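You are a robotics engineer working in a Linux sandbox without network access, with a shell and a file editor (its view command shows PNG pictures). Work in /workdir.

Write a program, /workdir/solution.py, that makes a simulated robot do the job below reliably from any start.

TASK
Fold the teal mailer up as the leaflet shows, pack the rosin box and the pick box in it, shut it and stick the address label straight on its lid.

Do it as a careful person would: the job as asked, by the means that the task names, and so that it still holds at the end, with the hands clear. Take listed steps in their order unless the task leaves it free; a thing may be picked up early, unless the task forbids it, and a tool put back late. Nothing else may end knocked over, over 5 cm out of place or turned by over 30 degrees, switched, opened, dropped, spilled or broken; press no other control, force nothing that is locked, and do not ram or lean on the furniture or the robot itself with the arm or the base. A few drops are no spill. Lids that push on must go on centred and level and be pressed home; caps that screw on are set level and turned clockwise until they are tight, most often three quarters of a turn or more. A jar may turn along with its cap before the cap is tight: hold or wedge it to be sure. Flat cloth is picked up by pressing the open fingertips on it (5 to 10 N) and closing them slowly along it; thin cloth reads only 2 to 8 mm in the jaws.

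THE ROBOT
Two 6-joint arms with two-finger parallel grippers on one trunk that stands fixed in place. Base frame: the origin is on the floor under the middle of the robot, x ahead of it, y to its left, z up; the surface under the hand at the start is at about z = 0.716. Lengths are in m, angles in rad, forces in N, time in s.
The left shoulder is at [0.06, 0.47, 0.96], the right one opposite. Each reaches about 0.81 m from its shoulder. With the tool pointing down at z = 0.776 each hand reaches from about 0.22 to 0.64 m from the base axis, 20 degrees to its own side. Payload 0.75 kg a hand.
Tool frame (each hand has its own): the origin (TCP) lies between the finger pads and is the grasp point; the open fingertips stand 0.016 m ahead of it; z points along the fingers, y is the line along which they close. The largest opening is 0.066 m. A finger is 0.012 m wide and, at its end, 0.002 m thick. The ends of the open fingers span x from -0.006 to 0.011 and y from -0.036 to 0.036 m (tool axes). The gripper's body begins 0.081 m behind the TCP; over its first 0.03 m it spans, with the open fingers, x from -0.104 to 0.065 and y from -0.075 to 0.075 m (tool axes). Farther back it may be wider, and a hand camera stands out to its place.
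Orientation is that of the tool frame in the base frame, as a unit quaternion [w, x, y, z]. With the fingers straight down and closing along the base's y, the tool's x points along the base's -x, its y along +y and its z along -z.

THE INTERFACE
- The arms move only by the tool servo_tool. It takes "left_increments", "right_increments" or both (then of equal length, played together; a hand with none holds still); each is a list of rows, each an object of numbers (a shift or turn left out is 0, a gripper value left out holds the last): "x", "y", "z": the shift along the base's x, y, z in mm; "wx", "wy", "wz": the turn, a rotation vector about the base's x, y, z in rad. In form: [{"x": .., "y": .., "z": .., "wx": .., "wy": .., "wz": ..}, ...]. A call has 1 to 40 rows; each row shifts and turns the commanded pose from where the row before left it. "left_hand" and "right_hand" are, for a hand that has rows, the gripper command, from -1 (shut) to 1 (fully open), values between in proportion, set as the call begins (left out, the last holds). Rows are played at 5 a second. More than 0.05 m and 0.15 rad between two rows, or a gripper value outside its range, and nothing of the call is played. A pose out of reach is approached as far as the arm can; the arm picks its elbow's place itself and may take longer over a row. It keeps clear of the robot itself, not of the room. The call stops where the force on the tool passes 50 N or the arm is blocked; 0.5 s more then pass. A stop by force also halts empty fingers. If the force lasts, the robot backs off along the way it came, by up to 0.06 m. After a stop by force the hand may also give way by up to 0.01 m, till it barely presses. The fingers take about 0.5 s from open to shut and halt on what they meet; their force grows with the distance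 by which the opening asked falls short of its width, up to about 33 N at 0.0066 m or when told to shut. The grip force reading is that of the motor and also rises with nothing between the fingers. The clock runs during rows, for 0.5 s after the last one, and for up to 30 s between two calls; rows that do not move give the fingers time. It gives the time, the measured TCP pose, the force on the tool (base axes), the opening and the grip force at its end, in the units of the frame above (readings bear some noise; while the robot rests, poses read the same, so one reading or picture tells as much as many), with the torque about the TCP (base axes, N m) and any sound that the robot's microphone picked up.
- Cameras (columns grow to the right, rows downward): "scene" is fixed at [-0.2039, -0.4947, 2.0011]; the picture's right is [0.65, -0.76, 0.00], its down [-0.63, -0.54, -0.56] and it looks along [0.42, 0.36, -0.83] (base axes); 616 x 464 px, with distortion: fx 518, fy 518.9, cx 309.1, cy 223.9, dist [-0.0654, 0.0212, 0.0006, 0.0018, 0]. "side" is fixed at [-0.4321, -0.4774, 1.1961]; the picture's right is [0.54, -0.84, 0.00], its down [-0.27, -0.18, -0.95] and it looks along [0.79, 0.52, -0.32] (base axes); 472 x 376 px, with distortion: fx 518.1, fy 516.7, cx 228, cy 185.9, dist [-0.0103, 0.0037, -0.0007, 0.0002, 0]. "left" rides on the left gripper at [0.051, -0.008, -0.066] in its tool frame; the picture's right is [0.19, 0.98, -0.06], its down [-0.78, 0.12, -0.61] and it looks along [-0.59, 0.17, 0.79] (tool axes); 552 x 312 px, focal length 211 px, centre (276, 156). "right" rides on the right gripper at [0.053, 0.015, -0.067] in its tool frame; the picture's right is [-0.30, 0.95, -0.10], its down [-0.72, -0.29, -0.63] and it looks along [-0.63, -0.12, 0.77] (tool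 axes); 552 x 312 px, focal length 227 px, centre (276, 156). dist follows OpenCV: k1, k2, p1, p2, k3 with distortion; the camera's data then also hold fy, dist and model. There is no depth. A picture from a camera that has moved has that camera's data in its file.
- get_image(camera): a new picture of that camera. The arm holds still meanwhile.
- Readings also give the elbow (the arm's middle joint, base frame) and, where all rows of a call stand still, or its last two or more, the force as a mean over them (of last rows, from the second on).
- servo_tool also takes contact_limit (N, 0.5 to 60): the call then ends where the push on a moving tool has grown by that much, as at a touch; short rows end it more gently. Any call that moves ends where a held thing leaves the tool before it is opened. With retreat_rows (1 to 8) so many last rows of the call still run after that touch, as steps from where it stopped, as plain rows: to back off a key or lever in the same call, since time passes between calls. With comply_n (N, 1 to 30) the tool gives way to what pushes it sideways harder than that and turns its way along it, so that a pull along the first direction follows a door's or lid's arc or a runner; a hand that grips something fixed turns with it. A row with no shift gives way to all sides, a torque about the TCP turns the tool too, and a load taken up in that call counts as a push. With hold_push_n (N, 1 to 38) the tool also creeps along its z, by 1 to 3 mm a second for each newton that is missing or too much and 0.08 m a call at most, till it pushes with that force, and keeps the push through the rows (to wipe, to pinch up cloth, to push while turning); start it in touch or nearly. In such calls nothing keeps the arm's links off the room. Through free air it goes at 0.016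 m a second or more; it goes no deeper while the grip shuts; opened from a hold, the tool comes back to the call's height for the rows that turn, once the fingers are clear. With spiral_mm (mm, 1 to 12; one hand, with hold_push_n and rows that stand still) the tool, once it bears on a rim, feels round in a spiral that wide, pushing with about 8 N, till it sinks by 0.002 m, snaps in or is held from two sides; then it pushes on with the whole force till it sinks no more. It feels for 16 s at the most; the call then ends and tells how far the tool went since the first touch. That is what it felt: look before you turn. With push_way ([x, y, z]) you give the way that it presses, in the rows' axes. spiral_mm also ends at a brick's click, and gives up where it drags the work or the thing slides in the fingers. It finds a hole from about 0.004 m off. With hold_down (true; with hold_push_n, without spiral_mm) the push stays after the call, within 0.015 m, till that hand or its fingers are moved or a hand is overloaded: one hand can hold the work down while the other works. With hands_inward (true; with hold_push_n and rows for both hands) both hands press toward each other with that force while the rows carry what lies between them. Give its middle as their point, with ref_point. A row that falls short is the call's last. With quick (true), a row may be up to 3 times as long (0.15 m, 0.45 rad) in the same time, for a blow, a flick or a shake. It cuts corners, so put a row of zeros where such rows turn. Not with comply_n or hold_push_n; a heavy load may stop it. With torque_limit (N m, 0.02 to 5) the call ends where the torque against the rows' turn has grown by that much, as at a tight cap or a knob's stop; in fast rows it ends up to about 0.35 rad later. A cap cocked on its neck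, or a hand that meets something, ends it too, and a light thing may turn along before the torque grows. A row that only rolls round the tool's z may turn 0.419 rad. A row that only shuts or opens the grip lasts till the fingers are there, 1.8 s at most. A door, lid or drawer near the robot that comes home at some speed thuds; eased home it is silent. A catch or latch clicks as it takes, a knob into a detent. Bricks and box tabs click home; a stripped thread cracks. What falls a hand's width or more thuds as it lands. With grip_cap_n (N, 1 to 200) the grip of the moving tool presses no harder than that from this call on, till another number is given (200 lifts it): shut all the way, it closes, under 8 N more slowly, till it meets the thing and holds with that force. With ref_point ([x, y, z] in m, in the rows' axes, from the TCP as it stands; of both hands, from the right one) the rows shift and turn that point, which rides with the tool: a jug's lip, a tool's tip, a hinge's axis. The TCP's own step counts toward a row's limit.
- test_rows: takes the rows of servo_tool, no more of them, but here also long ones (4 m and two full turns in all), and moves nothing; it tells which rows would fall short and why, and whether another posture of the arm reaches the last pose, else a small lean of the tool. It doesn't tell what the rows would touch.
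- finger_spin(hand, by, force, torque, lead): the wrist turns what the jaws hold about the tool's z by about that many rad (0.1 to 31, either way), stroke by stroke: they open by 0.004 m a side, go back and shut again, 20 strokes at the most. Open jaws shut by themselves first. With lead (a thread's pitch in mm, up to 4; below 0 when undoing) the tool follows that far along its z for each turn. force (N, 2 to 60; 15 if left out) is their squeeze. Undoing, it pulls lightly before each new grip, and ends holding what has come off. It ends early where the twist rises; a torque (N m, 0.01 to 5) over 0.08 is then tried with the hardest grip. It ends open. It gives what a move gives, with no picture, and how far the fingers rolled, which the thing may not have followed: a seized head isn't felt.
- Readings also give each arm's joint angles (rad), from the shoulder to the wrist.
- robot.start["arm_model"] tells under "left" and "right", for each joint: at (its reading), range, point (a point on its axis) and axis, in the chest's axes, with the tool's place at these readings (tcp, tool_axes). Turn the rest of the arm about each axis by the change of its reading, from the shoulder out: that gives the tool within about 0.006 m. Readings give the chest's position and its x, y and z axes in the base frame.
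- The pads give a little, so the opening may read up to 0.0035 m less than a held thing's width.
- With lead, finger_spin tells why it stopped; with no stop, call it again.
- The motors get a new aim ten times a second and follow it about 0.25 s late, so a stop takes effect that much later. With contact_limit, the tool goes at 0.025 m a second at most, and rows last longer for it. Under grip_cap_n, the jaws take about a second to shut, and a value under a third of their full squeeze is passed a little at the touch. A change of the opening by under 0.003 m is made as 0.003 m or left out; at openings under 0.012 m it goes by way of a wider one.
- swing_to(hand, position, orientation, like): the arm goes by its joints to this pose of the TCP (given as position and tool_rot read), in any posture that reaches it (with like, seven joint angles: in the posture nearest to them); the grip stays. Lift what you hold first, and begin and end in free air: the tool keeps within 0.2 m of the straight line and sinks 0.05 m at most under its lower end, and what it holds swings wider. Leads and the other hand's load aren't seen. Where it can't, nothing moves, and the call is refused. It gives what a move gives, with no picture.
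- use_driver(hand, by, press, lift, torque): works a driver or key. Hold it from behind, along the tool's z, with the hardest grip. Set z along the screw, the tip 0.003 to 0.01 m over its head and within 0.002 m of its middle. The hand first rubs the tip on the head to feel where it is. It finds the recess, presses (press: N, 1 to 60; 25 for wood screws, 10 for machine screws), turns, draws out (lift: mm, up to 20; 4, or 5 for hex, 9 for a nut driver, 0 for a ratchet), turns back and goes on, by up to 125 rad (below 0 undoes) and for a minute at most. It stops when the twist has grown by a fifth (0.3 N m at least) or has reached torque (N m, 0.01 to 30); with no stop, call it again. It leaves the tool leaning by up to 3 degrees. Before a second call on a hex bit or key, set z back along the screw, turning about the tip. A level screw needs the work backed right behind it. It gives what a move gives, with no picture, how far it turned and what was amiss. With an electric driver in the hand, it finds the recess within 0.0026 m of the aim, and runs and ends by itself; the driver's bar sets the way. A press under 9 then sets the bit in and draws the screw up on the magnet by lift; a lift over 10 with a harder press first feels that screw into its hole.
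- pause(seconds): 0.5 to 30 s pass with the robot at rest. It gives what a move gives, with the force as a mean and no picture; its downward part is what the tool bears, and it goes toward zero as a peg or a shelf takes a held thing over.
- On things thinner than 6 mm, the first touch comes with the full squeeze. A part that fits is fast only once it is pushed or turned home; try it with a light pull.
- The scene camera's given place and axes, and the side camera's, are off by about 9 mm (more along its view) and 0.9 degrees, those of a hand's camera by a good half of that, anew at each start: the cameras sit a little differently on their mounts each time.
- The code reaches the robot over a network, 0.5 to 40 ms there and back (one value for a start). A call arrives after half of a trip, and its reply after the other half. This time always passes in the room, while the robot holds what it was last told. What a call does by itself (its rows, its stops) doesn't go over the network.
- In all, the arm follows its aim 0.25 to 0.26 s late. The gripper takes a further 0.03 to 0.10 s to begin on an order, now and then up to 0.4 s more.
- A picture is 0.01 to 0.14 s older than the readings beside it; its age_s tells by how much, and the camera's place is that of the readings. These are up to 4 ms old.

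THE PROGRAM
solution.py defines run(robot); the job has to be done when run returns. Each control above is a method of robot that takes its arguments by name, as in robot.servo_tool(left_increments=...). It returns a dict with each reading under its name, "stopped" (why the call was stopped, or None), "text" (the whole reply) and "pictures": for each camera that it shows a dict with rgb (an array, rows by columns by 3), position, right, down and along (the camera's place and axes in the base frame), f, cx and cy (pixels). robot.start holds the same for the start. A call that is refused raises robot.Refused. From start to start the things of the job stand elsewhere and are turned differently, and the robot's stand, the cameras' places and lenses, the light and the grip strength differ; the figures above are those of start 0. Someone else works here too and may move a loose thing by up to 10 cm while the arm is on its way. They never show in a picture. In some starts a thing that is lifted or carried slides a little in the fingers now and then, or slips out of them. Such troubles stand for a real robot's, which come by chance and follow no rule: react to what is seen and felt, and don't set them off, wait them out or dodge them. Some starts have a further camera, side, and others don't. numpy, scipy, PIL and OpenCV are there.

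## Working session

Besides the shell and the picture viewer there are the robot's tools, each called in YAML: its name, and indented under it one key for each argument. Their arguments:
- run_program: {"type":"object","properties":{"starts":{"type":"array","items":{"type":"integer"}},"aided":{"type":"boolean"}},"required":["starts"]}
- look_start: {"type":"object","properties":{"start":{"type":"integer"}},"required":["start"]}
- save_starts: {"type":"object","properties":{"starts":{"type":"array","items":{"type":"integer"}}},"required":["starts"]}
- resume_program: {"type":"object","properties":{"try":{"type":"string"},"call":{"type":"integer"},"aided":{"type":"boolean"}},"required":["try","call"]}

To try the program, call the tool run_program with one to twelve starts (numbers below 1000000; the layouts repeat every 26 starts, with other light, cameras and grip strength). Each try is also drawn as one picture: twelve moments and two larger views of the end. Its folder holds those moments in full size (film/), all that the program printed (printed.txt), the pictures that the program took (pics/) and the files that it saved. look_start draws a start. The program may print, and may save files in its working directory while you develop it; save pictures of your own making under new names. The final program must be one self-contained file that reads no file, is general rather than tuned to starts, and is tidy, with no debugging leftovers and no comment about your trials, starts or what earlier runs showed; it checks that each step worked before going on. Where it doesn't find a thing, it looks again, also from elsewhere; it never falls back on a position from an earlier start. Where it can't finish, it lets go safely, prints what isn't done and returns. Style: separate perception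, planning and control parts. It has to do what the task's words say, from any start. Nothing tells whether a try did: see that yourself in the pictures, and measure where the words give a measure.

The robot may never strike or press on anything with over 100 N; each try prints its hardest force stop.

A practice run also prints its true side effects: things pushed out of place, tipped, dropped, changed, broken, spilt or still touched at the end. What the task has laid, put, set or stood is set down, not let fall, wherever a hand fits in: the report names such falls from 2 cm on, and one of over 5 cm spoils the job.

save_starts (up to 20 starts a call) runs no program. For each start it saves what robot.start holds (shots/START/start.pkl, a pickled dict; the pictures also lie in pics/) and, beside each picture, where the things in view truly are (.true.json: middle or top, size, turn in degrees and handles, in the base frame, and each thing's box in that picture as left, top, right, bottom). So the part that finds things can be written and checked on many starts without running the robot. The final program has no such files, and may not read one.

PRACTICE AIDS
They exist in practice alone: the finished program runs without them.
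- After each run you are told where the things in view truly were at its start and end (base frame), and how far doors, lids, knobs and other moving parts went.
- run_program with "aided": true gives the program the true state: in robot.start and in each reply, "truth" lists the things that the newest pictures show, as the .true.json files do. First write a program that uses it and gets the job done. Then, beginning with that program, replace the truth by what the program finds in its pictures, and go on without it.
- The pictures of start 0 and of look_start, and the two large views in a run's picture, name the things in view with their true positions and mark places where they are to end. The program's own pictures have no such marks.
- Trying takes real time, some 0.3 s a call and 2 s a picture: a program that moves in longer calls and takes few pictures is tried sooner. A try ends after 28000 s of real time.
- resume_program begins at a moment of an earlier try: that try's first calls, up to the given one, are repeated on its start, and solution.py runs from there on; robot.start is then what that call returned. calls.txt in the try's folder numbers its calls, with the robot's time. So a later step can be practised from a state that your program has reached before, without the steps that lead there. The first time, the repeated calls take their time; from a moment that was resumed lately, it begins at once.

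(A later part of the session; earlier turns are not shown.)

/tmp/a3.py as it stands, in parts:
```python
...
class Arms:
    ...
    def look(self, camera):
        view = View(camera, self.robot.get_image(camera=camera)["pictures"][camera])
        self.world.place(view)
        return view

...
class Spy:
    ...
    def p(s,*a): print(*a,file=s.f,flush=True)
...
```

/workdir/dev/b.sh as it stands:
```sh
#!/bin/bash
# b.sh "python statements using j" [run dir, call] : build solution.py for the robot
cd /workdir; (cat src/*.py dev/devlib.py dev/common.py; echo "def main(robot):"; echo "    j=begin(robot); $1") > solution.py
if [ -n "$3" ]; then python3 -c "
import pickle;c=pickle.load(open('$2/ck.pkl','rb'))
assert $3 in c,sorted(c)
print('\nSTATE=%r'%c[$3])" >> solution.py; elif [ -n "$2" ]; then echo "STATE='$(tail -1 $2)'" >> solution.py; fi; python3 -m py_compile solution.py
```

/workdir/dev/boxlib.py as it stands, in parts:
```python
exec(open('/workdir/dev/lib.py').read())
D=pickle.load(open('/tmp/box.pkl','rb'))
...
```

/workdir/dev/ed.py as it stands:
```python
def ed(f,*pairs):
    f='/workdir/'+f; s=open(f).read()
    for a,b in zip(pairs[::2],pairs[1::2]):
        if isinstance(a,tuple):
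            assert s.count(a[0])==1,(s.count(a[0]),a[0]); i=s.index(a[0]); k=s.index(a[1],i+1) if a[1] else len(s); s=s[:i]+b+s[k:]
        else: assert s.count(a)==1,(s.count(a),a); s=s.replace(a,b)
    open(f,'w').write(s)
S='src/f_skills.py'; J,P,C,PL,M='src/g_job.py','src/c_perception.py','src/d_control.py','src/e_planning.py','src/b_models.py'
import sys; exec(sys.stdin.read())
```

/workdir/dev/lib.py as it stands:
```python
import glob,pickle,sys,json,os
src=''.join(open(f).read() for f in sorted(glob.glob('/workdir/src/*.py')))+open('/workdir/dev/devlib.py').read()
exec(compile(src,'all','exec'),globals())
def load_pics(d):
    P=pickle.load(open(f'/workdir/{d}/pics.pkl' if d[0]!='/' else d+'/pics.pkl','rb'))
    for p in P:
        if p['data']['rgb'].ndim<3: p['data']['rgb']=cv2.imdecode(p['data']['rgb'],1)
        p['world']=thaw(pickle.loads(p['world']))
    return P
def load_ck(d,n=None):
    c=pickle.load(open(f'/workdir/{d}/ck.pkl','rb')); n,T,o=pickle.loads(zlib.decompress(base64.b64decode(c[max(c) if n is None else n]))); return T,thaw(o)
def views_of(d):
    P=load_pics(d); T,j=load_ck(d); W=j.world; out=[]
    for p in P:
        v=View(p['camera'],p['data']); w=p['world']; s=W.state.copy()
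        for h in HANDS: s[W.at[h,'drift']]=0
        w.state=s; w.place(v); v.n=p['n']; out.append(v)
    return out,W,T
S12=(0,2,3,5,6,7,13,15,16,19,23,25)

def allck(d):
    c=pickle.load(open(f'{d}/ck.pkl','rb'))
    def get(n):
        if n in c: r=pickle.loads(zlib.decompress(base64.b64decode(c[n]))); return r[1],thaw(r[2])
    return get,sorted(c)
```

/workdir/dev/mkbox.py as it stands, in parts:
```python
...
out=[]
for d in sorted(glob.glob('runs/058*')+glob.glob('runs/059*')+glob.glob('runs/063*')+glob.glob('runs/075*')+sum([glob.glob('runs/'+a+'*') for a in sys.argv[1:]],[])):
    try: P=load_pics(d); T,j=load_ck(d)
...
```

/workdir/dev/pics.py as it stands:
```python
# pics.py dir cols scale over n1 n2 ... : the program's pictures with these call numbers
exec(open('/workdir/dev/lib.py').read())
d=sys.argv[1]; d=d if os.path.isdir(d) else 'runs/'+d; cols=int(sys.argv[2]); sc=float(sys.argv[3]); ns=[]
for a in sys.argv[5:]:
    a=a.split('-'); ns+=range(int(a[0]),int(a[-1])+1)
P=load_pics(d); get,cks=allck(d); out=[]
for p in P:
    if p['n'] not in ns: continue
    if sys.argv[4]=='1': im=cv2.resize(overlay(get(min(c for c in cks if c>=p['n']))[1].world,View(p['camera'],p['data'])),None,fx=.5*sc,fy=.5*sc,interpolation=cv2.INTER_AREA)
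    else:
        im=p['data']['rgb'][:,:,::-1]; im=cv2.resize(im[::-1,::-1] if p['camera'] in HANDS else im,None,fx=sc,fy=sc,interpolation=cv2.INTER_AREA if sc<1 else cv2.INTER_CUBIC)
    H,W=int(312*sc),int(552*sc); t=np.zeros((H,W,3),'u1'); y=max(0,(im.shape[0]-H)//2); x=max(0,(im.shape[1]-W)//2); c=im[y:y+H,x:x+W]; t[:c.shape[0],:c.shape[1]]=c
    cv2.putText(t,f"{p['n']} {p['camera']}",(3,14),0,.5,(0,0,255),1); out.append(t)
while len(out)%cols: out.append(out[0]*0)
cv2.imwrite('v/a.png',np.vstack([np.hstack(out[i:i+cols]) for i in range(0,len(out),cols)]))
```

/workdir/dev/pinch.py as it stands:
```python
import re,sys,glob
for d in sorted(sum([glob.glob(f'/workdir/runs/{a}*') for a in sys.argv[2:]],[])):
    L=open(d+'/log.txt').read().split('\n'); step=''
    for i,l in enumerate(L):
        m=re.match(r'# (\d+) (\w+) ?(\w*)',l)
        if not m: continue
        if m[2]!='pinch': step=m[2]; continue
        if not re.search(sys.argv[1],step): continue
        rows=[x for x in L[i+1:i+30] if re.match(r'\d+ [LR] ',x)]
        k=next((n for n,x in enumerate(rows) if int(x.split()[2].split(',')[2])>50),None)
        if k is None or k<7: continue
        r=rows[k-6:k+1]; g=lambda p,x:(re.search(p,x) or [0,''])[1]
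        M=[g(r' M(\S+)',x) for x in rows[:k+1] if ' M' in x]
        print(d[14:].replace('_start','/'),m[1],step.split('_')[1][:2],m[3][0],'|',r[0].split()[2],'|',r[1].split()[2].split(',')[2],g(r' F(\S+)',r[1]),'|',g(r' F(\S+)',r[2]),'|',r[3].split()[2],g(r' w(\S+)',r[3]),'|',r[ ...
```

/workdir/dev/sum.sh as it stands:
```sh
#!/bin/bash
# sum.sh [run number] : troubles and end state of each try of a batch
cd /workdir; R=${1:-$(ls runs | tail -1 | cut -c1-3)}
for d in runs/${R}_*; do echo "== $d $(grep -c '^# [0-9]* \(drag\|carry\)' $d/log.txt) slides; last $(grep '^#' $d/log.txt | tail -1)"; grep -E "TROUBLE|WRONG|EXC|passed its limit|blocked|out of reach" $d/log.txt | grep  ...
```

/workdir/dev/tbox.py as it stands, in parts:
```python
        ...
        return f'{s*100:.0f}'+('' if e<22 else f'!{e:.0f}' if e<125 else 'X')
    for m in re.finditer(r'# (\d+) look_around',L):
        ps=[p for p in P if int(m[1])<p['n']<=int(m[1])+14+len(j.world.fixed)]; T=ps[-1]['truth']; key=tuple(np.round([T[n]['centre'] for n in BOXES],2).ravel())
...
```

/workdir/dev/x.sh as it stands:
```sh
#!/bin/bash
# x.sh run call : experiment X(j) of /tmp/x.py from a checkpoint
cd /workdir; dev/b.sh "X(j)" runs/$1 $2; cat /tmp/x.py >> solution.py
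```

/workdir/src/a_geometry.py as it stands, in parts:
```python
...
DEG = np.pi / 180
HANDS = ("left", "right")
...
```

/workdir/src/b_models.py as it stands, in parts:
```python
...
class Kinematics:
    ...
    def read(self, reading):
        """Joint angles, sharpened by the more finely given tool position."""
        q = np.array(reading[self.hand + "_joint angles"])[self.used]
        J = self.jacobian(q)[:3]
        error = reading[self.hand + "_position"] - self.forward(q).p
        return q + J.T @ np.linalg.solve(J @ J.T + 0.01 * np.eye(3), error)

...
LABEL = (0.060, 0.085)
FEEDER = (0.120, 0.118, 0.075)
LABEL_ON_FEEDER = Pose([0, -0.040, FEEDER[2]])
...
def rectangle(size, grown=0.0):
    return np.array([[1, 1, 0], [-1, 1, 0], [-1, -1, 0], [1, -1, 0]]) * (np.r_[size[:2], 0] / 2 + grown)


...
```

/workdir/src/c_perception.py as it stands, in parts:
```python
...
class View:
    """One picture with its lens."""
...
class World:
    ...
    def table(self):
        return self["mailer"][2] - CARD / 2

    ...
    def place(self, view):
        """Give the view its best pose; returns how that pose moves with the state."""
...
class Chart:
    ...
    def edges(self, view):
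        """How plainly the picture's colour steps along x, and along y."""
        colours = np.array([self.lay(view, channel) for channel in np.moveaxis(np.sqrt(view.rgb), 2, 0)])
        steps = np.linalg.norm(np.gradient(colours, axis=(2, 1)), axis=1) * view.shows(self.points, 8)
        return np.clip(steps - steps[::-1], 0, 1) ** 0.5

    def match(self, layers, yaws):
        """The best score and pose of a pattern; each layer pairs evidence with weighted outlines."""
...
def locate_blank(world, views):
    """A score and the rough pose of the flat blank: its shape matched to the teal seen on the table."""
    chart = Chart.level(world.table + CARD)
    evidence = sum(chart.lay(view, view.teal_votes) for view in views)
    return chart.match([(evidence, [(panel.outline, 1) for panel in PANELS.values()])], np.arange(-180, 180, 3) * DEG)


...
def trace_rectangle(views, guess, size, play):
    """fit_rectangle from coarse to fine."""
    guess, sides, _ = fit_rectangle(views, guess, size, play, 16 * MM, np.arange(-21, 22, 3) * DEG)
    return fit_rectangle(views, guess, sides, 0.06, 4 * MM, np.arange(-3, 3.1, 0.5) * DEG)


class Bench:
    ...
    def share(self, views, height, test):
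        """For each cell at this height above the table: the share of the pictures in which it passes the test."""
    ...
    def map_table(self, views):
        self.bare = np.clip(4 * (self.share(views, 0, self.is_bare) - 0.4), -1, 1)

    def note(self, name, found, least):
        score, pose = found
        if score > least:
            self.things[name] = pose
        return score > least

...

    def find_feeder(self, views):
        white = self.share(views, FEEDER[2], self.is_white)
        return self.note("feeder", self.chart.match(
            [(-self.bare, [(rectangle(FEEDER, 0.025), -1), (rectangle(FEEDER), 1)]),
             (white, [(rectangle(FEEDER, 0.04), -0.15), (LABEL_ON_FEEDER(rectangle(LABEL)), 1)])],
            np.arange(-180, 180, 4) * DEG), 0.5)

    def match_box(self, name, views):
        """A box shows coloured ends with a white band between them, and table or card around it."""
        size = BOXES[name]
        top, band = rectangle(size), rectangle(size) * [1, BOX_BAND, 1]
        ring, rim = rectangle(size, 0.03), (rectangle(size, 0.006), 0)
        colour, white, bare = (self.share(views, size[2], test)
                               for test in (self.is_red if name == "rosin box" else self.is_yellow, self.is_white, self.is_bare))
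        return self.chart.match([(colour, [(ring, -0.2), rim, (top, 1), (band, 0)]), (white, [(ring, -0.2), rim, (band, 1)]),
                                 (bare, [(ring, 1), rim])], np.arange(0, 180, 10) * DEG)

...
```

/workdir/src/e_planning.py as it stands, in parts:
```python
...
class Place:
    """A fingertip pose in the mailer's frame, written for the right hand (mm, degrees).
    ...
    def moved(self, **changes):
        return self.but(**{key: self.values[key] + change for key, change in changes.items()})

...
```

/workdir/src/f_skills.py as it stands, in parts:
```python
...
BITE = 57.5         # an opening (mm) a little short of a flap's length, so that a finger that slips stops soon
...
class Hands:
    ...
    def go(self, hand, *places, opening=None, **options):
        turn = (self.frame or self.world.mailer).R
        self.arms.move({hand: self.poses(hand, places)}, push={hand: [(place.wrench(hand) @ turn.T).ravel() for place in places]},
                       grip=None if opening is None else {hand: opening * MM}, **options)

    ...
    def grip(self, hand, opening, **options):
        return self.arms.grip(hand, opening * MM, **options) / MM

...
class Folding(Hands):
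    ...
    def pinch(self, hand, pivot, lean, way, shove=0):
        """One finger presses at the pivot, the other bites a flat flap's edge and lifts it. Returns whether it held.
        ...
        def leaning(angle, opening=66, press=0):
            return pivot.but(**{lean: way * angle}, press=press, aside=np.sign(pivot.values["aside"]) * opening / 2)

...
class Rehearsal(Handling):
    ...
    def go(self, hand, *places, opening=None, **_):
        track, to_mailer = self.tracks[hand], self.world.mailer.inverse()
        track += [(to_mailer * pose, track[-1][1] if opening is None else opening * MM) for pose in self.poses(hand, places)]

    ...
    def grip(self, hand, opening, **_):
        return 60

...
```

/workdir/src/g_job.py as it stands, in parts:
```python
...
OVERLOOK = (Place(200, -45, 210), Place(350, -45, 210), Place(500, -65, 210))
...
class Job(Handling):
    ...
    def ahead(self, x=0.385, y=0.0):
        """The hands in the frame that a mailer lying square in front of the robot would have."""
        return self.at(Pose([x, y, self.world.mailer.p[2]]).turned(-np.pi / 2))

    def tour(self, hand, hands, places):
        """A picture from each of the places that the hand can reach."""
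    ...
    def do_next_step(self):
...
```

resume_program:
  try: "075_start31"
  call: 107
  aided: true

```text
start 31: the program ran to its end; ended at 234 s after 45 calls; force stops 0; side effects: kit mailer is still touched; picture: runs/083_start31/film.png
truly, at the start (base frame, m): teal mailer middle [0.323, -0.123, 0.714], turned -99.0 degrees; rosin box middle [0.356, 0.168, 0.724], turned -96.0 degrees; teal mailer inside top [0.327, -0.124, 0.716], turned -99.0 degrees; pick box middle [0.46, 0.108, 0.723], turned -180.0 degrees; address label middle [0.248, -0.436, 0.788], turned -95.0 degrees; teal mailer right back ear middle [0.389, -0.249, 0.714], turned to 0.0 degrees (shut 90.0, open 0.0); teal mailer right lid wing middle [0.474, -0.254, 0.714], turned to 0.0 degrees (shut 90.0, open 0.0); teal mailer left inner wall middle [0.354, 0.069, 0.714], turned to 0.0 degrees (shut 90.0, open 0.0); teal mailer left wall top middle [0.349, 0.035, 0.714], turned to 0.0 degrees (shut 90.0, open 0.0); teal mailer left outer wall middle [0.343, 0.0, 0.714], turned to -0.0 degrees (shut 90.0, open 0.0); teal mailer right outer wall middle [0.304, -0.247, 0.714], turned to -0.0 degrees (shut 90.0, open 0.0); teal mailer right wall top middle [0.298, -0.281, 0.714], turned to 0.0 degrees (shut 90.0, open 0.0); teal mailer left front ear middle [0.258, 0.002, 0.714], turned to -0.0 degrees (shut 90.0, open 0.0); teal mailer left back ear middle [0.424, -0.024, 0.714], turned to 0.0 degrees (shut 90.0, open 0.0); teal mailer right inner wall middle [0.293, -0.315, 0.714], turned to 0.0 degrees (shut 90.0, open 0.0); teal mailer back wall middle [0.408, -0.137, 0.714], turned to -0.0 degrees (shut 90.0, open 0.0)
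truly, at the end (base frame, m): teal mailer middle [0.35, -0.058, 0.714], turned -89.0 degrees; rosin box middle [0.348, 0.343, 0.724], turned -96.0 degrees; teal mailer inside top [0.354, -0.058, 0.716], turned -89.0 degrees; pick box middle [0.447, 0.329, 0.723], turned -179.0 degrees; address label middle [0.248, -0.436, 0.788], turned -95.0 degrees; teal mailer left back ear middle [0.432, 0.057, 0.717], turned to 0.4 degrees (shut 90.0, open 0.0); teal mailer right outer wall middle [0.352, -0.183, 0.714], turned to 0.0 degrees (shut 90.0, open 0.0); teal mailer front wall middle [0.265, -0.06, 0.714], turned to 0.0 degrees (shut 90.0, open 0.0); teal mailer right front ear middle [0.268, -0.173, 0.714], turned to 0.0 degrees (shut 90.0, open 0.0); teal mailer left outer wall middle [0.348, 0.067, 0.714], turned to -0.0 degrees (shut 90.0, open 0.0); teal mailer left lid wing middle [0.518, 0.049, 0.721], turned to 0.0 degrees (shut 90.0, open 0.0); teal mailer back wall middle [0.436, -0.057, 0.716], turned to 4.1 degrees (shut 90.0, open 0.0); teal mailer left wall top middle [0.348, 0.102, 0.714], turned to 0.2 degrees (shut 90.0, open 0.0); teal mailer right back ear middle [0.436, -0.171, 0.716], turned to 0.0 degrees (shut 90.0, open 0.0); teal mailer left inner wall middle [0.347, 0.136, 0.714], turned to -0.0 degrees (shut 90.0, open 0.0); teal mailer lid middle [0.519, -0.056, 0.721], turned to -1.8 degrees (shut 90.0, open 0.0)
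truly, parts that move: teal mailer right back ear turns from 90 (shut) to 0 (open) degrees: 0 at the start, 0 to 0 on the way, 0 at the end; teal mailer right lid wing turns from 90 (shut) to 0 (open) degrees: 0 at the start, 0 to 0 on the way, 0 at the end; teal mailer left inner wall turns from 90 (shut) to 0 (open) degrees: 0 at the start, 0 to 0 on the way, -0 at the end; teal mailer left wall top turns from 90 (shut) to 0 (open) degrees: 0 at the start, 0 to 0.2 on the way, 0.2 at the end; teal mailer left outer wall turns from 90 (shut) to 0 (open) degrees: -0 at the start, -0 to -0 on the way, -0 at the end; teal mailer right outer wall turns from 90 (shut) to 0 (open) degrees: -0 at the start, -0 to -0 on the way, 0 at the end; teal mailer right wall top turns from 90 (shut) to 0 (open) degrees: 0 at the start, 0 to 0.1 on the way, 0.1 at the end; teal mailer left front ear turns from 90 (shut) to 0 (open) degrees: -0 at the start, -0 to -0 on the way, 0 at the end
```

```bash
cd /workdir && grep "^tips\|stopped" runs/$(ls runs | tail -1)/log.txt | cut -c1-200
```

```text
tips 127 6 [[-100.4, 54.5, 1.7], [-100.8, 112.9, 8.6]] roll -0.5 w58.8 ff 7.7 back=9.1 LBE=2.2 LO=-0.0 lid=-0.0 LW=0.0 [0.352, -0.06]
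tips 130 8 [[-100.4, 54.2, 1.6], [-100.9, 112.3, 10.4]] roll -0.6 w58.7 ff 7.8 back=10.8 LBE=3.0 LO=-0.0 lid=-0.0 LW=0.0 [0.352, -0.06]
tips 133 10 [[-101.0, 53.5, 1.7], [-101.7, 111.1, 12.5]] roll -0.3 w58.6 ff 8.0 back=12.6 LBE=3.9 LO=-0.0 lid=-0.0 LW=0.0 [0.351, -0.059]
tips 136 12 [[-101.6, 52.5, 1.7], [-102.7, 109.7, 14.1]] roll -0.2 w58.6 ff 7.4 back=14.2 LBE=4.4 LO=-0.0 lid=-0.0 LW=0.0 [0.351, -0.059]
tips 139 14 [[-102.3, 51.7, 1.8], [-103.7, 108.5, 16.2]] roll -0.5 w58.6 ff 7.4 back=16.2 LBE=5.2 LO=-0.0 lid=-0.0 LW=0.0 [0.351, -0.059]
tips 142 16 [[-102.4, 51.0, 2.0], [-104.0, 107.1, 18.1]] roll -0.3 w58.4 ff 6.8 back=17.8 LBE=5.6 LO=-0.0 lid=-0.0 LW=0.0 [0.351, -0.059]
tips 145 18 [[-102.8, 50.4, 1.9], [-104.5, 106.0, 19.7]] roll -0.4 w58.4 ff 6.7 back=19.5 LBE=5.7 LO=-0.0 lid=-0.0 LW=0.0 [0.35, -0.059]
tips 148 20 [[-102.9, 50.2, 2.0], [-104.6, 105.0, 21.8]] roll -0.3 w58.3 ff 6.8 back=21.6 LBE=5.9 LO=-0.0 lid=-0.0 LW=0.0 [0.35, -0.058]
tips 151 22 [[-103.3, 49.9, 2.0], [-105.0, 104.0, 23.6]] roll -0.4 w58.3 ff 6.3 back=23.5 LBE=6.2 LO=-0.0 lid=-0.0 LW=0.0 [0.35, -0.058]
tips 32 0 14 56 0 99 3 353,-58/-91 | w62.9 ff13 Fz38 b0 | w59.2 ff9 Fz9 b2 | w58.8 ff9 Fz6 b7
```

```bash
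cd /workdir && python3 dev/ed.py <<'EOF'
ed(S,('''    def pinch(self, hand, pivot, lean, way, shove=0):''','''        def leaning('''),'''    def pinch(self, hand, pivot, lean, way, force=19):
        """One finger presses at the pivot, the other bites a flat flap's edge and lifts it. Returns whether it held."""
''',('''        self.go(hand, leaning(level, press=15), leaning(level, press=19))''','''        self.go(hand, leaning(22, press=8)'''),
'''        self.go(hand, leaning(level, press=15), leaning(level, press=force))
        self.grip(hand, BITE, grip_cap_n=9)
        lifting = [leaning(level + lift, 61, force + lift) for lift in (0.3, 0.6, 0.9, 1.2)]
        pivot = pivot.moved(**{"y": -3 * way} if lean == "fore" else {"x": -3})
        self.go(hand, *lifting, *[leaning(angle, 61, force + 1) for angle in range(23)])
        opening = self.grip(hand, BITE)
''','''return bite + 0.7 + shove / 10 < opening < 64.5''','''return BITE + 0.7 < opening < 64.5''',
'''Place(105, 51, 1.5, aside=-33), "fore", 1, 7)''','''Place(100, 51.3, 1.5, aside=-33), "fore", 1, 30)''')
EOF
cat > /tmp/x.py <<'EOF'

def X(j):
    j.do_next_step()
EOF
dev/x.sh 075_start31 107
```

```text
(no output)
```

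resume_program:
  try: "075_start31"
  call: 107
  aided: true

```text
start 31: the program ran to its end; ended at 256 s after 33 calls; force stops 0; side effects: none; picture: runs/084_start31/film.png
truly, at the start (base frame, m): teal mailer middle [0.323, -0.123, 0.714], turned -99.0 degrees; rosin box middle [0.356, 0.168, 0.724], turned -96.0 degrees; teal mailer inside top [0.327, -0.124, 0.716], turned -99.0 degrees; pick box middle [0.46, 0.108, 0.723], turned -180.0 degrees; address label middle [0.248, -0.436, 0.788], turned -95.0 degrees; teal mailer right back ear middle [0.389, -0.249, 0.714], turned to 0.0 degrees (shut 90.0, open 0.0); teal mailer right lid wing middle [0.474, -0.254, 0.714], turned to 0.0 degrees (shut 90.0, open 0.0); teal mailer left inner wall middle [0.354, 0.069, 0.714], turned to 0.0 degrees (shut 90.0, open 0.0); teal mailer left wall top middle [0.349, 0.035, 0.714], turned to 0.0 degrees (shut 90.0, open 0.0); teal mailer left outer wall middle [0.343, 0.0, 0.714], turned to -0.0 degrees (shut 90.0, open 0.0); teal mailer right outer wall middle [0.304, -0.247, 0.714], turned to -0.0 degrees (shut 90.0, open 0.0); teal mailer right wall top middle [0.298, -0.281, 0.714], turned to 0.0 degrees (shut 90.0, open 0.0); teal mailer left front ear middle [0.258, 0.002, 0.714], turned to -0.0 degrees (shut 90.0, open 0.0); teal mailer left back ear middle [0.424, -0.024, 0.714], turned to 0.0 degrees (shut 90.0, open 0.0); teal mailer right inner wall middle [0.293, -0.315, 0.714], turned to 0.0 degrees (shut 90.0, open 0.0); teal mailer back wall middle [0.408, -0.137, 0.714], turned to -0.0 degrees (shut 90.0, open 0.0)
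truly, at the end (base frame, m): teal mailer middle [0.351, -0.059, 0.714], turned -89.0 degrees; rosin box middle [0.348, 0.343, 0.724], turned -96.0 degrees; teal mailer inside top [0.355, -0.059, 0.716], turned -89.0 degrees; pick box middle [0.447, 0.329, 0.723], turned -179.0 degrees; address label middle [0.248, -0.436, 0.788], turned -95.0 degrees; teal mailer left inner wall middle [0.349, 0.135, 0.714], turned to -0.0 degrees (shut 90.0, open 0.0); teal mailer right inner wall middle [0.353, -0.253, 0.714], turned to -0.0 degrees (shut 90.0, open 0.0); teal mailer left wall top middle [0.349, 0.101, 0.714], turned to 0.1 degrees (shut 90.0, open 0.0); teal mailer right wall top middle [0.353, -0.219, 0.714], turned to 0.1 degrees (shut 90.0, open 0.0); label feeder middle [0.288, -0.44, 0.75], turned -95.0 degrees; teal mailer left front ear middle [0.266, 0.054, 0.714], turned to 0.0 degrees (shut 90.0, open 0.0); teal mailer right front ear middle [0.268, -0.174, 0.714], turned to 0.0 degrees (shut 90.0, open 0.0); teal mailer left outer wall middle [0.35, 0.066, 0.714], turned to 0.0 degrees (shut 90.0, open 0.0); teal mailer right outer wall middle [0.352, -0.184, 0.714], turned to 0.0 degrees (shut 90.0, open 0.0); teal mailer left back ear middle [0.424, 0.055, 0.737], turned to 8.3 degrees (shut 90.0, open 0.0); teal mailer right back ear middle [0.428, -0.172, 0.735], turned to 0.0 degrees (shut 90.0, open 0.0)
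truly, parts that move: teal mailer right back ear turns from 90 (shut) to 0 (open) degrees: 0 at the start, 0 to 0 on the way, 0 at the end; teal mailer right lid wing turns from 90 (shut) to 0 (open) degrees: 0 at the start, 0 to 0 on the way, 0 at the end; teal mailer left inner wall turns from 90 (shut) to 0 (open) degrees: 0 at the start, 0 to 0 on the way, -0 at the end; teal mailer left wall top turns from 90 (shut) to 0 (open) degrees: 0 at the start, 0 to 0.1 on the way, 0.1 at the end; teal mailer left outer wall turns from 90 (shut) to 0 (open) degrees: -0 at the start, -0 to -0 on the way, 0 at the end; teal mailer right outer wall turns from 90 (shut) to 0 (open) degrees: -0 at the start, -0 to -0 on the way, 0 at the end; teal mailer right wall top turns from 90 (shut) to 0 (open) degrees: 0 at the start, 0 to 0.1 on the way, 0.1 at the end; teal mailer left front ear turns from 90 (shut) to 0 (open) degrees: -0 at the start, -0 to -0 on the way, 0 at the end
```

```bash
cd /workdir && python3 dev/pinch.py back 084; dev/sum.sh; dev/x.sh 075_start28 110
```

```text
084/31 111 ba l | -100,85,2 | 1 -5,-6,19 | 0,1,32 | -100,83,0 62.2 | -103,77,13 15,13,12 w 60.2 back=24 LBE=6 351,-59,714/-90
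== runs/084_start31 0 slides; last # 111 pinch left fore
```

resume_program:
  try: "075_start28"
  call: 110
  aided: true

```text
start 28: the program ran to its end; ended at 282 s after 36 calls; force stops 0; side effects: none; picture: runs/085_start28/film.png
truly, at the start (base frame, m): teal mailer middle [0.346, -0.091, 0.73], turned -128.0 degrees; rosin box middle [0.319, 0.278, 0.74], turned -120.0 degrees; teal mailer inside top [0.349, -0.093, 0.732], turned -128.0 degrees; pick box middle [0.414, 0.218, 0.738], turned -131.0 degrees; address label middle [0.234, -0.382, 0.804], turned -88.0 degrees; teal mailer back wall middle [0.414, -0.144, 0.73], turned to -0.0 degrees (shut 90.0, open 0.0); teal mailer right back ear middle [0.342, -0.232, 0.73], turned to 0.0 degrees (shut 90.0, open 0.0); teal mailer right outer wall middle [0.269, -0.19, 0.73], turned to -0.0 degrees (shut 90.0, open 0.0); teal mailer lid middle [0.48, -0.195, 0.73], turned to -0.0 degrees (shut 90.0, open 0.0); teal mailer right lid wing middle [0.415, -0.278, 0.73], turned to 0.0 degrees (shut 90.0, open 0.0); teal mailer left back ear middle [0.482, -0.053, 0.73], turned to 0.0 degrees (shut 90.0, open 0.0); teal mailer front wall middle [0.279, -0.039, 0.73], turned to 0.0 degrees (shut 90.0, open 0.0); teal mailer right front ear middle [0.21, -0.129, 0.73], turned to -0.0 degrees (shut 90.0, open 0.0); teal mailer tuck flap middle [0.543, -0.244, 0.73], turned to -0.0 degrees (shut 90.0, open 0.0); teal mailer left lid wing middle [0.544, -0.112, 0.73], turned to 0.0 degrees (shut 90.0, open 0.0); label feeder middle [0.274, -0.38, 0.766], turned -88.0 degrees
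truly, at the end (base frame, m): teal mailer middle [0.347, -0.061, 0.73], turned -90.0 degrees; rosin box middle [0.285, 0.346, 0.74], turned -119.0 degrees; teal mailer inside top [0.351, -0.061, 0.732], turned -90.0 degrees; pick box middle [0.413, 0.361, 0.738], turned -131.0 degrees; address label middle [0.234, -0.382, 0.804], turned -88.0 degrees; label feeder middle [0.274, -0.38, 0.766], turned -88.0 degrees; teal mailer left inner wall middle [0.347, 0.133, 0.73], turned to -0.0 degrees (shut 90.0, open 0.0); teal mailer right inner wall middle [0.348, -0.255, 0.73], turned to -0.0 degrees (shut 90.0, open 0.0); teal mailer left wall top middle [0.347, 0.099, 0.73], turned to 0.2 degrees (shut 90.0, open 0.0); teal mailer right wall top middle [0.348, -0.221, 0.73], turned to 0.1 degrees (shut 90.0, open 0.0); teal mailer right front ear middle [0.264, -0.175, 0.73], turned to 0.0 degrees (shut 90.0, open 0.0); teal mailer left front ear middle [0.263, 0.052, 0.73], turned to 0.0 degrees (shut 90.0, open 0.0); teal mailer left outer wall middle [0.347, 0.064, 0.73], turned to 0.0 degrees (shut 90.0, open 0.0); teal mailer right outer wall middle [0.348, -0.186, 0.73], turned to 0.0 degrees (shut 90.0, open 0.0); teal mailer left back ear middle [0.421, 0.053, 0.753], turned to 9.3 degrees (shut 90.0, open 0.0); teal mailer right back ear middle [0.424, -0.175, 0.75], turned to 0.0 degrees (shut 90.0, open 0.0)
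truly, parts that move: teal mailer back wall turns from 90 (shut) to 0 (open) degrees: -0 at the start, -0 to 87.4 on the way, 42 at the end; teal mailer right back ear turns from 90 (shut) to 0 (open) degrees: 0 at the start, 0 to 0 on the way, 0 at the end; teal mailer right outer wall turns from 90 (shut) to 0 (open) degrees: -0 at the start, -0 to -0 on the way, 0 at the end; teal mailer lid turns from 90 (shut) to 0 (open) degrees: -0 at the start, -1.6 to -0 on the way, -0.5 at the end; teal mailer right lid wing turns from 90 (shut) to 0 (open) degrees: 0 at the start, -0.1 to 0 on the way, -0.1 at the end; teal mailer left back ear turns from 90 (shut) to 0 (open) degrees: 0 at the start, 0 to 22.9 on the way, 9.3 at the end; teal mailer front wall turns from 90 (shut) to 0 (open) degrees: 0 at the start, 0 to 0 on the way, 0 at the end; teal mailer right front ear turns from 90 (shut) to 0 (open) degrees: -0 at the start, -0 to -0 on the way, 0 at the end
```

```bash
cd /workdir && python3 dev/pinch.py back 085; dev/sum.sh; python3 dev/pics.py 075_start26 3 .7 0 47-56
```

```text
085/28 114 ba l | -100,84,1 | 0 -10,-11,15 | 2,4,31 | -99,84,-1 63.5 | -103,76,13 13,12,14 w 61.2 back=24 LBE=6 347,-61,730/-90
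== runs/085_start28 0 slides; last # 114 pinch left fore
```

View /workdir/v/a.png

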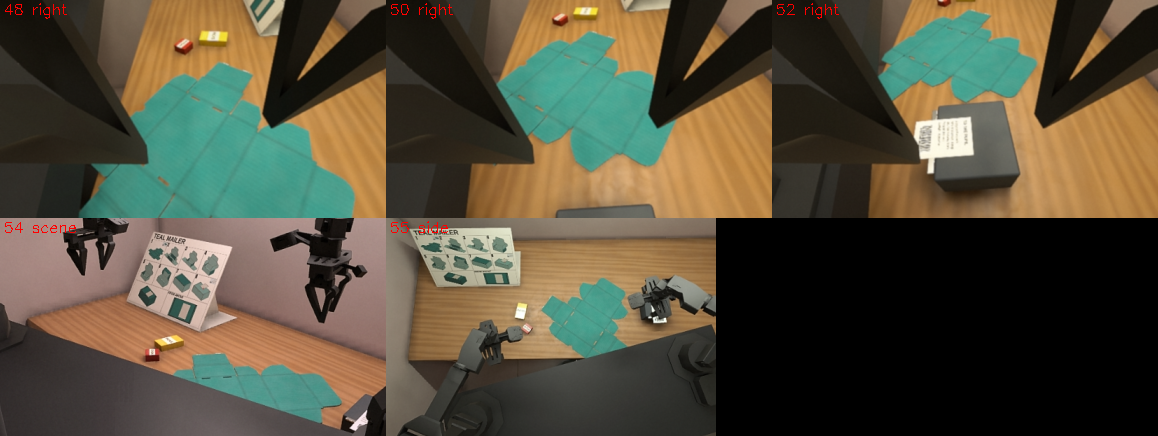

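```bash
cd /workdir && python3 dev/ed.py <<'EOF'
ed(P,('''    def find_feeder(self, views):''','''    def match_box('''),'''    def find_feeder(self, views):
        """A white patch on a block; of the best matches, that on which a hand camera sees the label's edges."""
        white, found = self.share(views, FEEDER[2], self.is_white), []
        for _ in range(3):
            score, pose = self.chart.match([(-self.bare, [(rectangle(FEEDER, 0.025), -1), (rectangle(FEEDER), 1)]),
                                            (white, [(rectangle(FEEDER, 0.04), -0.15), (LABEL_ON_FEEDER(rectangle(LABEL)), 1)])],
                                           np.arange(-180, 180, 4) * DEG)
            label = pose * LABEL_ON_FEEDER
            plain = max(trace_rectangle([view], label, LABEL, 0.08)[2] for view in views if view.camera in HANDS)
            found.append(((score + plain) / 2, pose))
            white *= np.linalg.norm((self.chart.points - label.p)[..., :2], axis=2) > 0.08
        return self.note("feeder", max(found, key=lambda each: each[0]), 0.4)

''')
EOF
cat > /tmp/t.py <<'EOF'
exec(open('/workdir/dev/lib.py').read().replace("exec(compile(src,","exec(compile(src.replace('found.append(((score + plain) / 2, pose))','found.append(((score + plain) / 2, pose)); print(round(score,2),round(plain,2),int(np.linalg.norm((label.p-C)[:2])*1e3),end=\" | \")'),"))
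def V(p):
    v=View(p['camera'],p['data']); p['world'].place(v); return v
import time
for d in sorted(glob.glob('runs/075*')+glob.glob('runs/063*')):
    P=load_pics(d); T,j=load_ck(d); B=j.bench; L=open(d+'/log.txt').read()
    ms=list(re.finditer(r'# (\d+) look_around',L))
    for m in ms[:1]+(ms[-1:] if len(ms)>1 else []):
        ps=[p for p in P if int(m[1])<p['n']<=int(m[1])+14+len(j.world.fixed)]; T=ps[-1]['truth']; vs=[V(p) for p in ps]
        B.map_table(vs); C=T['address label']['centre']; print(d[5:],m[1],end=' '); t=time.time(); B.find_feeder(vs); print(round(time.time()-t))
EOF
python3 /tmp/t.py
```

```text
063_start0 39 all:769: RuntimeWarning: Mean of empty slice.
numpy/_core/_methods.py:136: RuntimeWarning: invalid value encountered in divide
  ret = um.true_divide(
all:770: RuntimeWarning: divide by zero encountered in divide
all:770: RuntimeWarning: invalid value encountered in divide
Traceback (most recent call last):
  File "/tmp/t.py", line 10, in <module>
    B.map_table(vs); C=T['address label']['centre']; print(d[5:],m[1],end=' '); t=time.time(); B.find_feeder(vs); print(round(time.time()-t))
                                                                                               ~~~~~~~~~~~~~^^^^
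  File "all", line 861, in find_feeder
  File "all", line 861, in <genexpr>
IndexError: tuple index out of range
```

```bash
cd /workdir && python3 dev/ed.py <<'EOF'
ed(P,'''pairs = np.sqrt(profile * profile[:, None]) *''','''pairs = np.sqrt(profile * profile[:, None] + 1e-6) *''')
EOF
python3 /tmp/t.py
```

```text
063_start0 39 0.87 0.53 7 | 0.55 0.0 1139 | 0.52 0.0 1259 | 4
063_start0 197 0.88 0.74 3 | 0.56 0.0 1139 | 0.46 0.0 1259 | 4
063_start13 43 1.03 0.9 6 | 0.52 0.04 433 | 0.51 0.32 699 | 4
063_start13 627 1.02 0.93 4 | 0.53 0.3 699 | 0.5 0.03 433 | 4
063_start19 39 0.9 0.83 3 | 0.51 0.01 768 | 0.51 0.03 747 | 4
063_start19 607 0.88 0.81 8 | 0.55 0.07 624 | 0.57 0.0 758 | 4
063_start2 39 0.78 0.37 0 | 0.56 0.0 617 | 0.53 0.0 574 | 4
063_start2 749 0.79 0.37 3 | 0.58 0.0 621 | 0.55 0.03 744 | 4
063_start23 41 1.08 0.89 1 | 0.61 0.0 905 | 0.56 0.05 667 | 4
063_start23 485 1.12 0.91 6 | 0.61 0.0 907 | 0.56 0.11 673 | 4
063_start3 39 0.95 0.85 3 | 0.66 0.05 795 | 0.62 0.0 1052 | 4
063_start3 949 0.97 0.84 3 | 0.66 0.06 801 | 0.61 0.0 1060 | 4
063_start6 39 0.95 0.89 7 | 0.62 0.0 664 | 0.63 0.0 615 | 4
063_start7 43 1.04 0.9 2 | 0.54 0.14 651 | 0.58 0.08 745 | 4
063_start7 71 1.03 0.9 5 | 0.53 0.27 647 | 0.58 0.11 740 | 4
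075_start26 39 0.82 0.68 4 | 0.74 0.0 193 | 0.46 0.18 792 | 5
075_start26 780 0.74 0.0 239 | 0.73 1.0 0 | 0.47 0.1 748 | 5
075_start28 39 0.93 0.17 5 | 0.58 0.01 944 | 0.62 0.0 1080 | 5
075_start28 899 0.55 0.0 709 | 0.62 0.02 606 | 0.55 0.26 492 | 4
075_start29 39 0.98 0.97 1 | 0.59 0.06 248 | 0.5 0.04 723 | 4
075_start29 768 0.63 0.03 705 | 0.48 0.11 299 | 0.47 0.0 815 | 4
075_start31 39 1.02 0.44 4 | 0.51 0.2 789 | 0.51 0.0 1137 | 4
075_start31 936 0.53 0.17 358 | 0.48 0.0 754 | 0.55 0.0 747 | 4
075_start40 39 0.96 0.98 10 | 0.55 0.13 727 | 0.51 0.03 698 | 4
075_start40 435 1.0 0.98 8 | 0.54 0.08 730 | 0.51 0.05 705 | 4
075_start45 39 0.78 0.86 3 | 0.59 0.1 794 | 0.5 0.08 692 | 4
075_start45 163 0.82 0.85 7 | 0.58 0.02 797 | 0.52 0.06 696 | 4
075_start46 43 0.95 0.9 3 | 0.46 0.22 660 | 0.38 0.02 665 | 4
075_start46 752 0.45 0.34 358 | 0.4 0.09 465 | 0.38 0.03 375 | 4
075_start49 41 1.1 0.87 1 | 0.55 0.0 973 | 0.51 0.05 722 | 4
075_start49 786 0.92 0.94 3 | 0.55 0.0 787 | 0.52 0.06 690 | 4
```

```bash
cd /workdir && python3 dev/ed.py <<'EOF'
ed(P,'''key=lambda each: each[0]), 0.4)''','''key=lambda each: each[0]), 0.45)''')
ed(J,'''        score, pose = locate_blank(world, views)
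''','''        score, pose = locate_blank(world, views)
        if score <= 0.5:
            score, pose = locate_blank(world, self.overlook())
''','''    def calibrate(self):''','''    def overlook(self):
        """Pictures of the whole table."""
        views = [view for hand in HANDS for view in self.tour(hand, self.ahead(), OVERLOOK)]
        return views + [self.arms.look(camera) for camera in self.world.fixed]

    def calibrate(self):''',('''        bench = self.bench
        views = [view''','''        bench.map_table('''),'''        bench, views = self.bench, self.overlook()
''','''# A step that was cut short is done again, unless it can be done only once and has worked all the same.
''','''# A step that was cut short is done again, unless it can be done only once and has worked all the same.
# The step that lays the label also names the grip by which it is taken.
''')
EOF
rm -rf /tmp/src_bak7; cp -r src /tmp/src_bak7; dev/b.sh "j.work()"
```

```text
(no output)
```

run_program:
  starts: [45,26,49,27,30,34,35,36,37,38]
  aided: true

```text
start 45: the program ran to its end; ended at 1362 s after 690 calls; force stops 0; side effects: none; picture: runs/086_start45/film.png
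truly, at the start (base frame, m): teal mailer middle [0.309, 0.104, 0.723], turned -87.0 degrees; rosin box middle [0.378, 0.304, 0.732], turned -77.0 degrees; teal mailer inside top [0.313, 0.104, 0.724], turned -87.0 degrees; pick box middle [0.477, 0.299, 0.732], turned -99.0 degrees; address label middle [0.271, -0.239, 0.796], turned -125.0 degrees; teal mailer right outer wall middle [0.316, -0.021, 0.723], turned to -0.0 degrees (shut 90.0, open 0.0); teal mailer right wall top middle [0.318, -0.055, 0.723], turned to 0.0 degrees (shut 90.0, open 0.0); teal mailer right back ear middle [0.4, -0.004, 0.723], turned to 0.0 degrees (shut 90.0, open 0.0); teal mailer right inner wall middle [0.32, -0.09, 0.723], turned to 0.0 degrees (shut 90.0, open 0.0); teal mailer right front ear middle [0.232, -0.015, 0.723], turned to -0.0 degrees (shut 90.0, open 0.0); teal mailer right lid wing middle [0.484, 0.009, 0.723], turned to 0.0 degrees (shut 90.0, open 0.0); teal mailer back wall middle [0.394, 0.109, 0.723], turned to -0.0 degrees (shut 90.0, open 0.0); teal mailer left inner wall middle [0.297, 0.298, 0.723], turned to 0.0 degrees (shut 90.0, open 0.0); teal mailer left back ear middle [0.386, 0.223, 0.723], turned to 0.0 degrees (shut 90.0, open 0.0); teal mailer left wall top middle [0.299, 0.264, 0.723], turned to 0.0 degrees (shut 90.0, open 0.0); teal mailer front wall middle [0.224, 0.099, 0.723], turned to 0.0 degrees (shut 90.0, open 0.0)
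truly, at the end (base frame, m): address label middle [0.271, -0.239, 0.796], turned -125.0 degrees; label feeder middle [0.304, -0.262, 0.759], turned -125.0 degrees; teal mailer right wall top middle [0.425, -0.067, 0.786], turned to 93.2 degrees (shut 90.0, open 0.0); teal mailer left wall top middle [0.394, 0.111, 0.786], turned to 93.1 degrees (shut 90.0, open 0.0); teal mailer right outer wall middle [0.426, -0.07, 0.755], turned to 89.6 degrees (shut 90.0, open 0.0); teal mailer left outer wall middle [0.394, 0.114, 0.755], turned to 89.6 degrees (shut 90.0, open 0.0); teal mailer right inner wall middle [0.424, -0.063, 0.754], turned to 86.1 degrees (shut 90.0, open 0.0); teal mailer right lid wing middle [0.424, -0.058, 0.76], turned to 93.0 degrees (shut 90.0, open 0.0); teal mailer left inner wall middle [0.395, 0.107, 0.754], turned to 86.2 degrees (shut 90.0, open 0.0); teal mailer left lid wing middle [0.397, 0.101, 0.76], turned to 93.1 degrees (shut 90.0, open 0.0); teal mailer lid middle [0.41, 0.022, 0.784], turned to 91.3 degrees (shut 90.0, open 0.0); teal mailer front wall middle [0.356, 0.012, 0.754], turned to 89.2 degrees (shut 90.0, open 0.0); teal mailer tuck flap middle [0.359, 0.013, 0.753], turned to 88.3 degrees (shut 90.0, open 0.0); teal mailer back wall middle [0.462, 0.031, 0.754], turned to 91.1 degrees (shut 90.0, open 0.0)
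truly, parts that move: teal mailer right outer wall turns from 90 (shut) to 0 (open) degrees: -0 at the start, -0.1 to 90.5 on the way, 89.6 at the end; teal mailer right wall top turns from 90 (shut) to 0 (open) degrees: 0 at the start, -0.2 to 98.1 on the way, 93.2 at the end; teal mailer right back ear turns from 90 (shut) to 0 (open) degrees: 0 at the start, -30.4 to 165.4 on the way, 89.5 at the end; teal mailer right inner wall turns from 90 (shut) to 0 (open) degrees: 0 at the start, -0.1 to 112.2 on the way, 86.1 at the end; teal mailer right front ear turns from 90 (shut) to 0 (open) degrees: -0 at the start, -52.5 to 165.2 on the way, 89.5 at the end; teal mailer right lid wing turns from 90 (shut) to 0 (open) degrees: 0 at the start, -0.8 to 168.8 on the way, 93 at the end; teal mailer back wall turns from 90 (shut) to 0 (open) degrees: -0 at the start, -0 to 149 on the way, 91.1 at the end; teal mailer left inner wall turns from 90 (shut) to 0 (open) degrees: 0 at the start, -0.1 to 112.5 on the way, 86.2 at the end
Trying again to lay the label on the lid: the left hand cannot reach where it has to go.
Trying again to lay the label on the lid: the left hand cannot reach where it has to go.
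Trying again to lay the label on the lid: the left hand cannot reach where it has to go.
Trying again to lay the label on the lid: the left hand cannot reach where it has to go.

start 26: the program ran to its end; ended at 1265 s after 631 calls; force stops 0; side effects: none; picture: runs/086_start26/film.png
truly, at the start (base frame, m): teal mailer middle [0.327, -0.073, 0.718], turned -140.0 degrees; rosin box middle [0.395, 0.195, 0.727], turned -141.0 degrees; teal mailer inside top [0.33, -0.076, 0.719], turned -140.0 degrees; pick box middle [0.488, 0.203, 0.726], turned -116.0 degrees; address label middle [0.288, -0.418, 0.791], turned -102.0 degrees; teal mailer left front ear middle [0.361, 0.064, 0.718], turned to -0.0 degrees (shut 90.0, open 0.0); teal mailer left wall top middle [0.45, 0.029, 0.718], turned to 0.0 degrees (shut 90.0, open 0.0); teal mailer left inner wall middle [0.477, 0.051, 0.718], turned to 0.0 degrees (shut 90.0, open 0.0); teal mailer left outer wall middle [0.424, 0.007, 0.718], turned to -0.0 degrees (shut 90.0, open 0.0); teal mailer lid middle [0.435, -0.204, 0.718], turned to -0.0 degrees (shut 90.0, open 0.0); teal mailer tuck flap middle [0.486, -0.265, 0.718], turned to -0.0 degrees (shut 90.0, open 0.0); teal mailer right lid wing middle [0.354, -0.271, 0.718], turned to 0.0 degrees (shut 90.0, open 0.0); teal mailer back wall middle [0.382, -0.139, 0.718], turned to -0.0 degrees (shut 90.0, open 0.0); teal mailer front wall middle [0.273, -0.007, 0.718], turned to 0.0 degrees (shut 90.0, open 0.0); teal mailer left lid wing middle [0.516, -0.137, 0.718], turned to 0.0 degrees (shut 90.0, open 0.0); teal mailer left back ear middle [0.468, -0.065, 0.718], turned to 0.0 degrees (shut 90.0, open 0.0)
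truly, at the end (base frame, m): address label middle [0.398, 0.0, 0.781], turned -91.0 degrees; teal mailer right wall top middle [0.397, -0.068, 0.781], turned to 93.2 degrees (shut 90.0, open 0.0); teal mailer left wall top middle [0.399, 0.113, 0.781], turned to 93.2 degrees (shut 90.0, open 0.0); teal mailer right outer wall middle [0.397, -0.071, 0.75], turned to 89.6 degrees (shut 90.0, open 0.0); teal mailer left outer wall middle [0.399, 0.116, 0.75], turned to 89.6 degrees (shut 90.0, open 0.0); teal mailer right inner wall middle [0.397, -0.064, 0.749], turned to 86.1 degrees (shut 90.0, open 0.0); teal mailer right lid wing middle [0.399, -0.058, 0.755], turned to 93.1 degrees (shut 90.0, open 0.0); teal mailer left inner wall middle [0.399, 0.109, 0.749], turned to 86.2 degrees (shut 90.0, open 0.0); teal mailer left lid wing middle [0.4, 0.103, 0.755], turned to 93.1 degrees (shut 90.0, open 0.0); teal mailer lid middle [0.399, 0.022, 0.778], turned to 91.5 degrees (shut 90.0, open 0.0); label feeder middle [0.36, -0.426, 0.754], turned -85.0 degrees; teal mailer front wall middle [0.344, 0.023, 0.749], turned to 89.4 degrees (shut 90.0, open 0.0); teal mailer tuck flap middle [0.347, 0.023, 0.748], turned to 88.1 degrees (shut 90.0, open 0.0)
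truly, parts that move: teal mailer left front ear turns from 90 (shut) to 0 (open) degrees: -0 at the start, -29.8 to 165.7 on the way, 89.5 at the end; teal mailer left wall top turns from 90 (shut) to 0 (open) degrees: 0 at the start, -0.2 to 97.8 on the way, 93.2 at the end; teal mailer left inner wall turns from 90 (shut) to 0 (open) degrees: 0 at the start, -0.1 to 118.2 on the way, 86.2 at the end; teal mailer left outer wall turns from 90 (shut) to 0 (open) degrees: -0 at the start, -0.1 to 90.6 on the way, 89.6 at the end; teal mailer lid turns from 90 (shut) to 0 (open) degrees: -0 at the start, -3.6 to 91.5 on the way, 91.5 at the end; teal mailer tuck flap turns from 90 (shut) to 0 (open) degrees: -0 at the start, -0 to 124.8 on the way, 88.1 at the end; teal mailer right lid wing turns from 90 (shut) to 0 (open) degrees: 0 at the start, -1.4 to 167 on the way, 93.1 at the end; teal mailer back wall turns from 90 (shut) to 0 (open) degrees: -0 at the start, -0 to 149.7 on the way, 91 at the end
Trying again to shut the lid: the lid crease is at 84 degrees.

start 49: the program ran to its end; ended at 1458 s after 758 calls; force stops 0; side effects: none; picture: runs/086_start49/film.png
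truly, at the start (base frame, m): teal mailer middle [0.343, 0.006, 0.727], turned -114.0 degrees; rosin box middle [0.415, 0.316, 0.736], turned -117.0 degrees; teal mailer inside top [0.346, 0.005, 0.728], turned -114.0 degrees; pick box middle [0.513, 0.281, 0.735], turned 27.0 degrees; address label middle [0.234, -0.259, 0.801], turned -119.0 degrees; teal mailer right outer wall middle [0.292, -0.108, 0.727], turned to -0.0 degrees (shut 90.0, open 0.0); teal mailer right back ear middle [0.374, -0.132, 0.727], turned to 0.0 degrees (shut 90.0, open 0.0); teal mailer right wall top middle [0.278, -0.14, 0.727], turned to 0.0 degrees (shut 90.0, open 0.0); teal mailer left front ear middle [0.312, 0.145, 0.727], turned to -0.0 degrees (shut 90.0, open 0.0); teal mailer right inner wall middle [0.264, -0.171, 0.727], turned to 0.0 degrees (shut 90.0, open 0.0); label feeder middle [0.27, -0.279, 0.763], turned -119.0 degrees; teal mailer back wall middle [0.421, -0.028, 0.727], turned to -0.0 degrees (shut 90.0, open 0.0); teal mailer left outer wall middle [0.393, 0.121, 0.727], turned to -0.0 degrees (shut 90.0, open 0.0); teal mailer right front ear middle [0.22, -0.064, 0.727], turned to -0.0 degrees (shut 90.0, open 0.0); teal mailer left wall top middle [0.407, 0.153, 0.727], turned to 0.0 degrees (shut 90.0, open 0.0); teal mailer right lid wing middle [0.455, -0.158, 0.727], turned to 0.0 degrees (shut 90.0, open 0.0)
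truly, at the end (base frame, m): address label middle [0.234, -0.259, 0.801], turned -119.0 degrees; label feeder middle [0.27, -0.279, 0.763], turned -119.0 degrees; teal mailer right wall top middle [0.408, -0.066, 0.79], turned to 93.2 degrees (shut 90.0, open 0.0); teal mailer left wall top middle [0.402, 0.115, 0.79], turned to 93.1 degrees (shut 90.0, open 0.0); teal mailer right outer wall middle [0.408, -0.069, 0.759], turned to 89.6 degrees (shut 90.0, open 0.0); teal mailer left outer wall middle [0.402, 0.118, 0.759], turned to 89.6 degrees (shut 90.0, open 0.0); teal mailer left inner wall middle [0.402, 0.111, 0.759], turned to 86.2 degrees (shut 90.0, open 0.0); teal mailer right inner wall middle [0.408, -0.062, 0.759], turned to 86.1 degrees (shut 90.0, open 0.0); teal mailer right lid wing middle [0.409, -0.057, 0.765], turned to 92.0 degrees (shut 90.0, open 0.0); teal mailer left lid wing middle [0.403, 0.105, 0.765], turned to 92.5 degrees (shut 90.0, open 0.0); teal mailer lid middle [0.405, 0.024, 0.788], turned to 91.3 degrees (shut 90.0, open 0.0); teal mailer front wall middle [0.351, 0.023, 0.758], turned to 89.2 degrees (shut 90.0, open 0.0); teal mailer back wall middle [0.458, 0.026, 0.759], turned to 91.1 degrees (shut 90.0, open 0.0); mailer leaflet middle [0.747, 0.341, 0.858], turned -98.0 degrees
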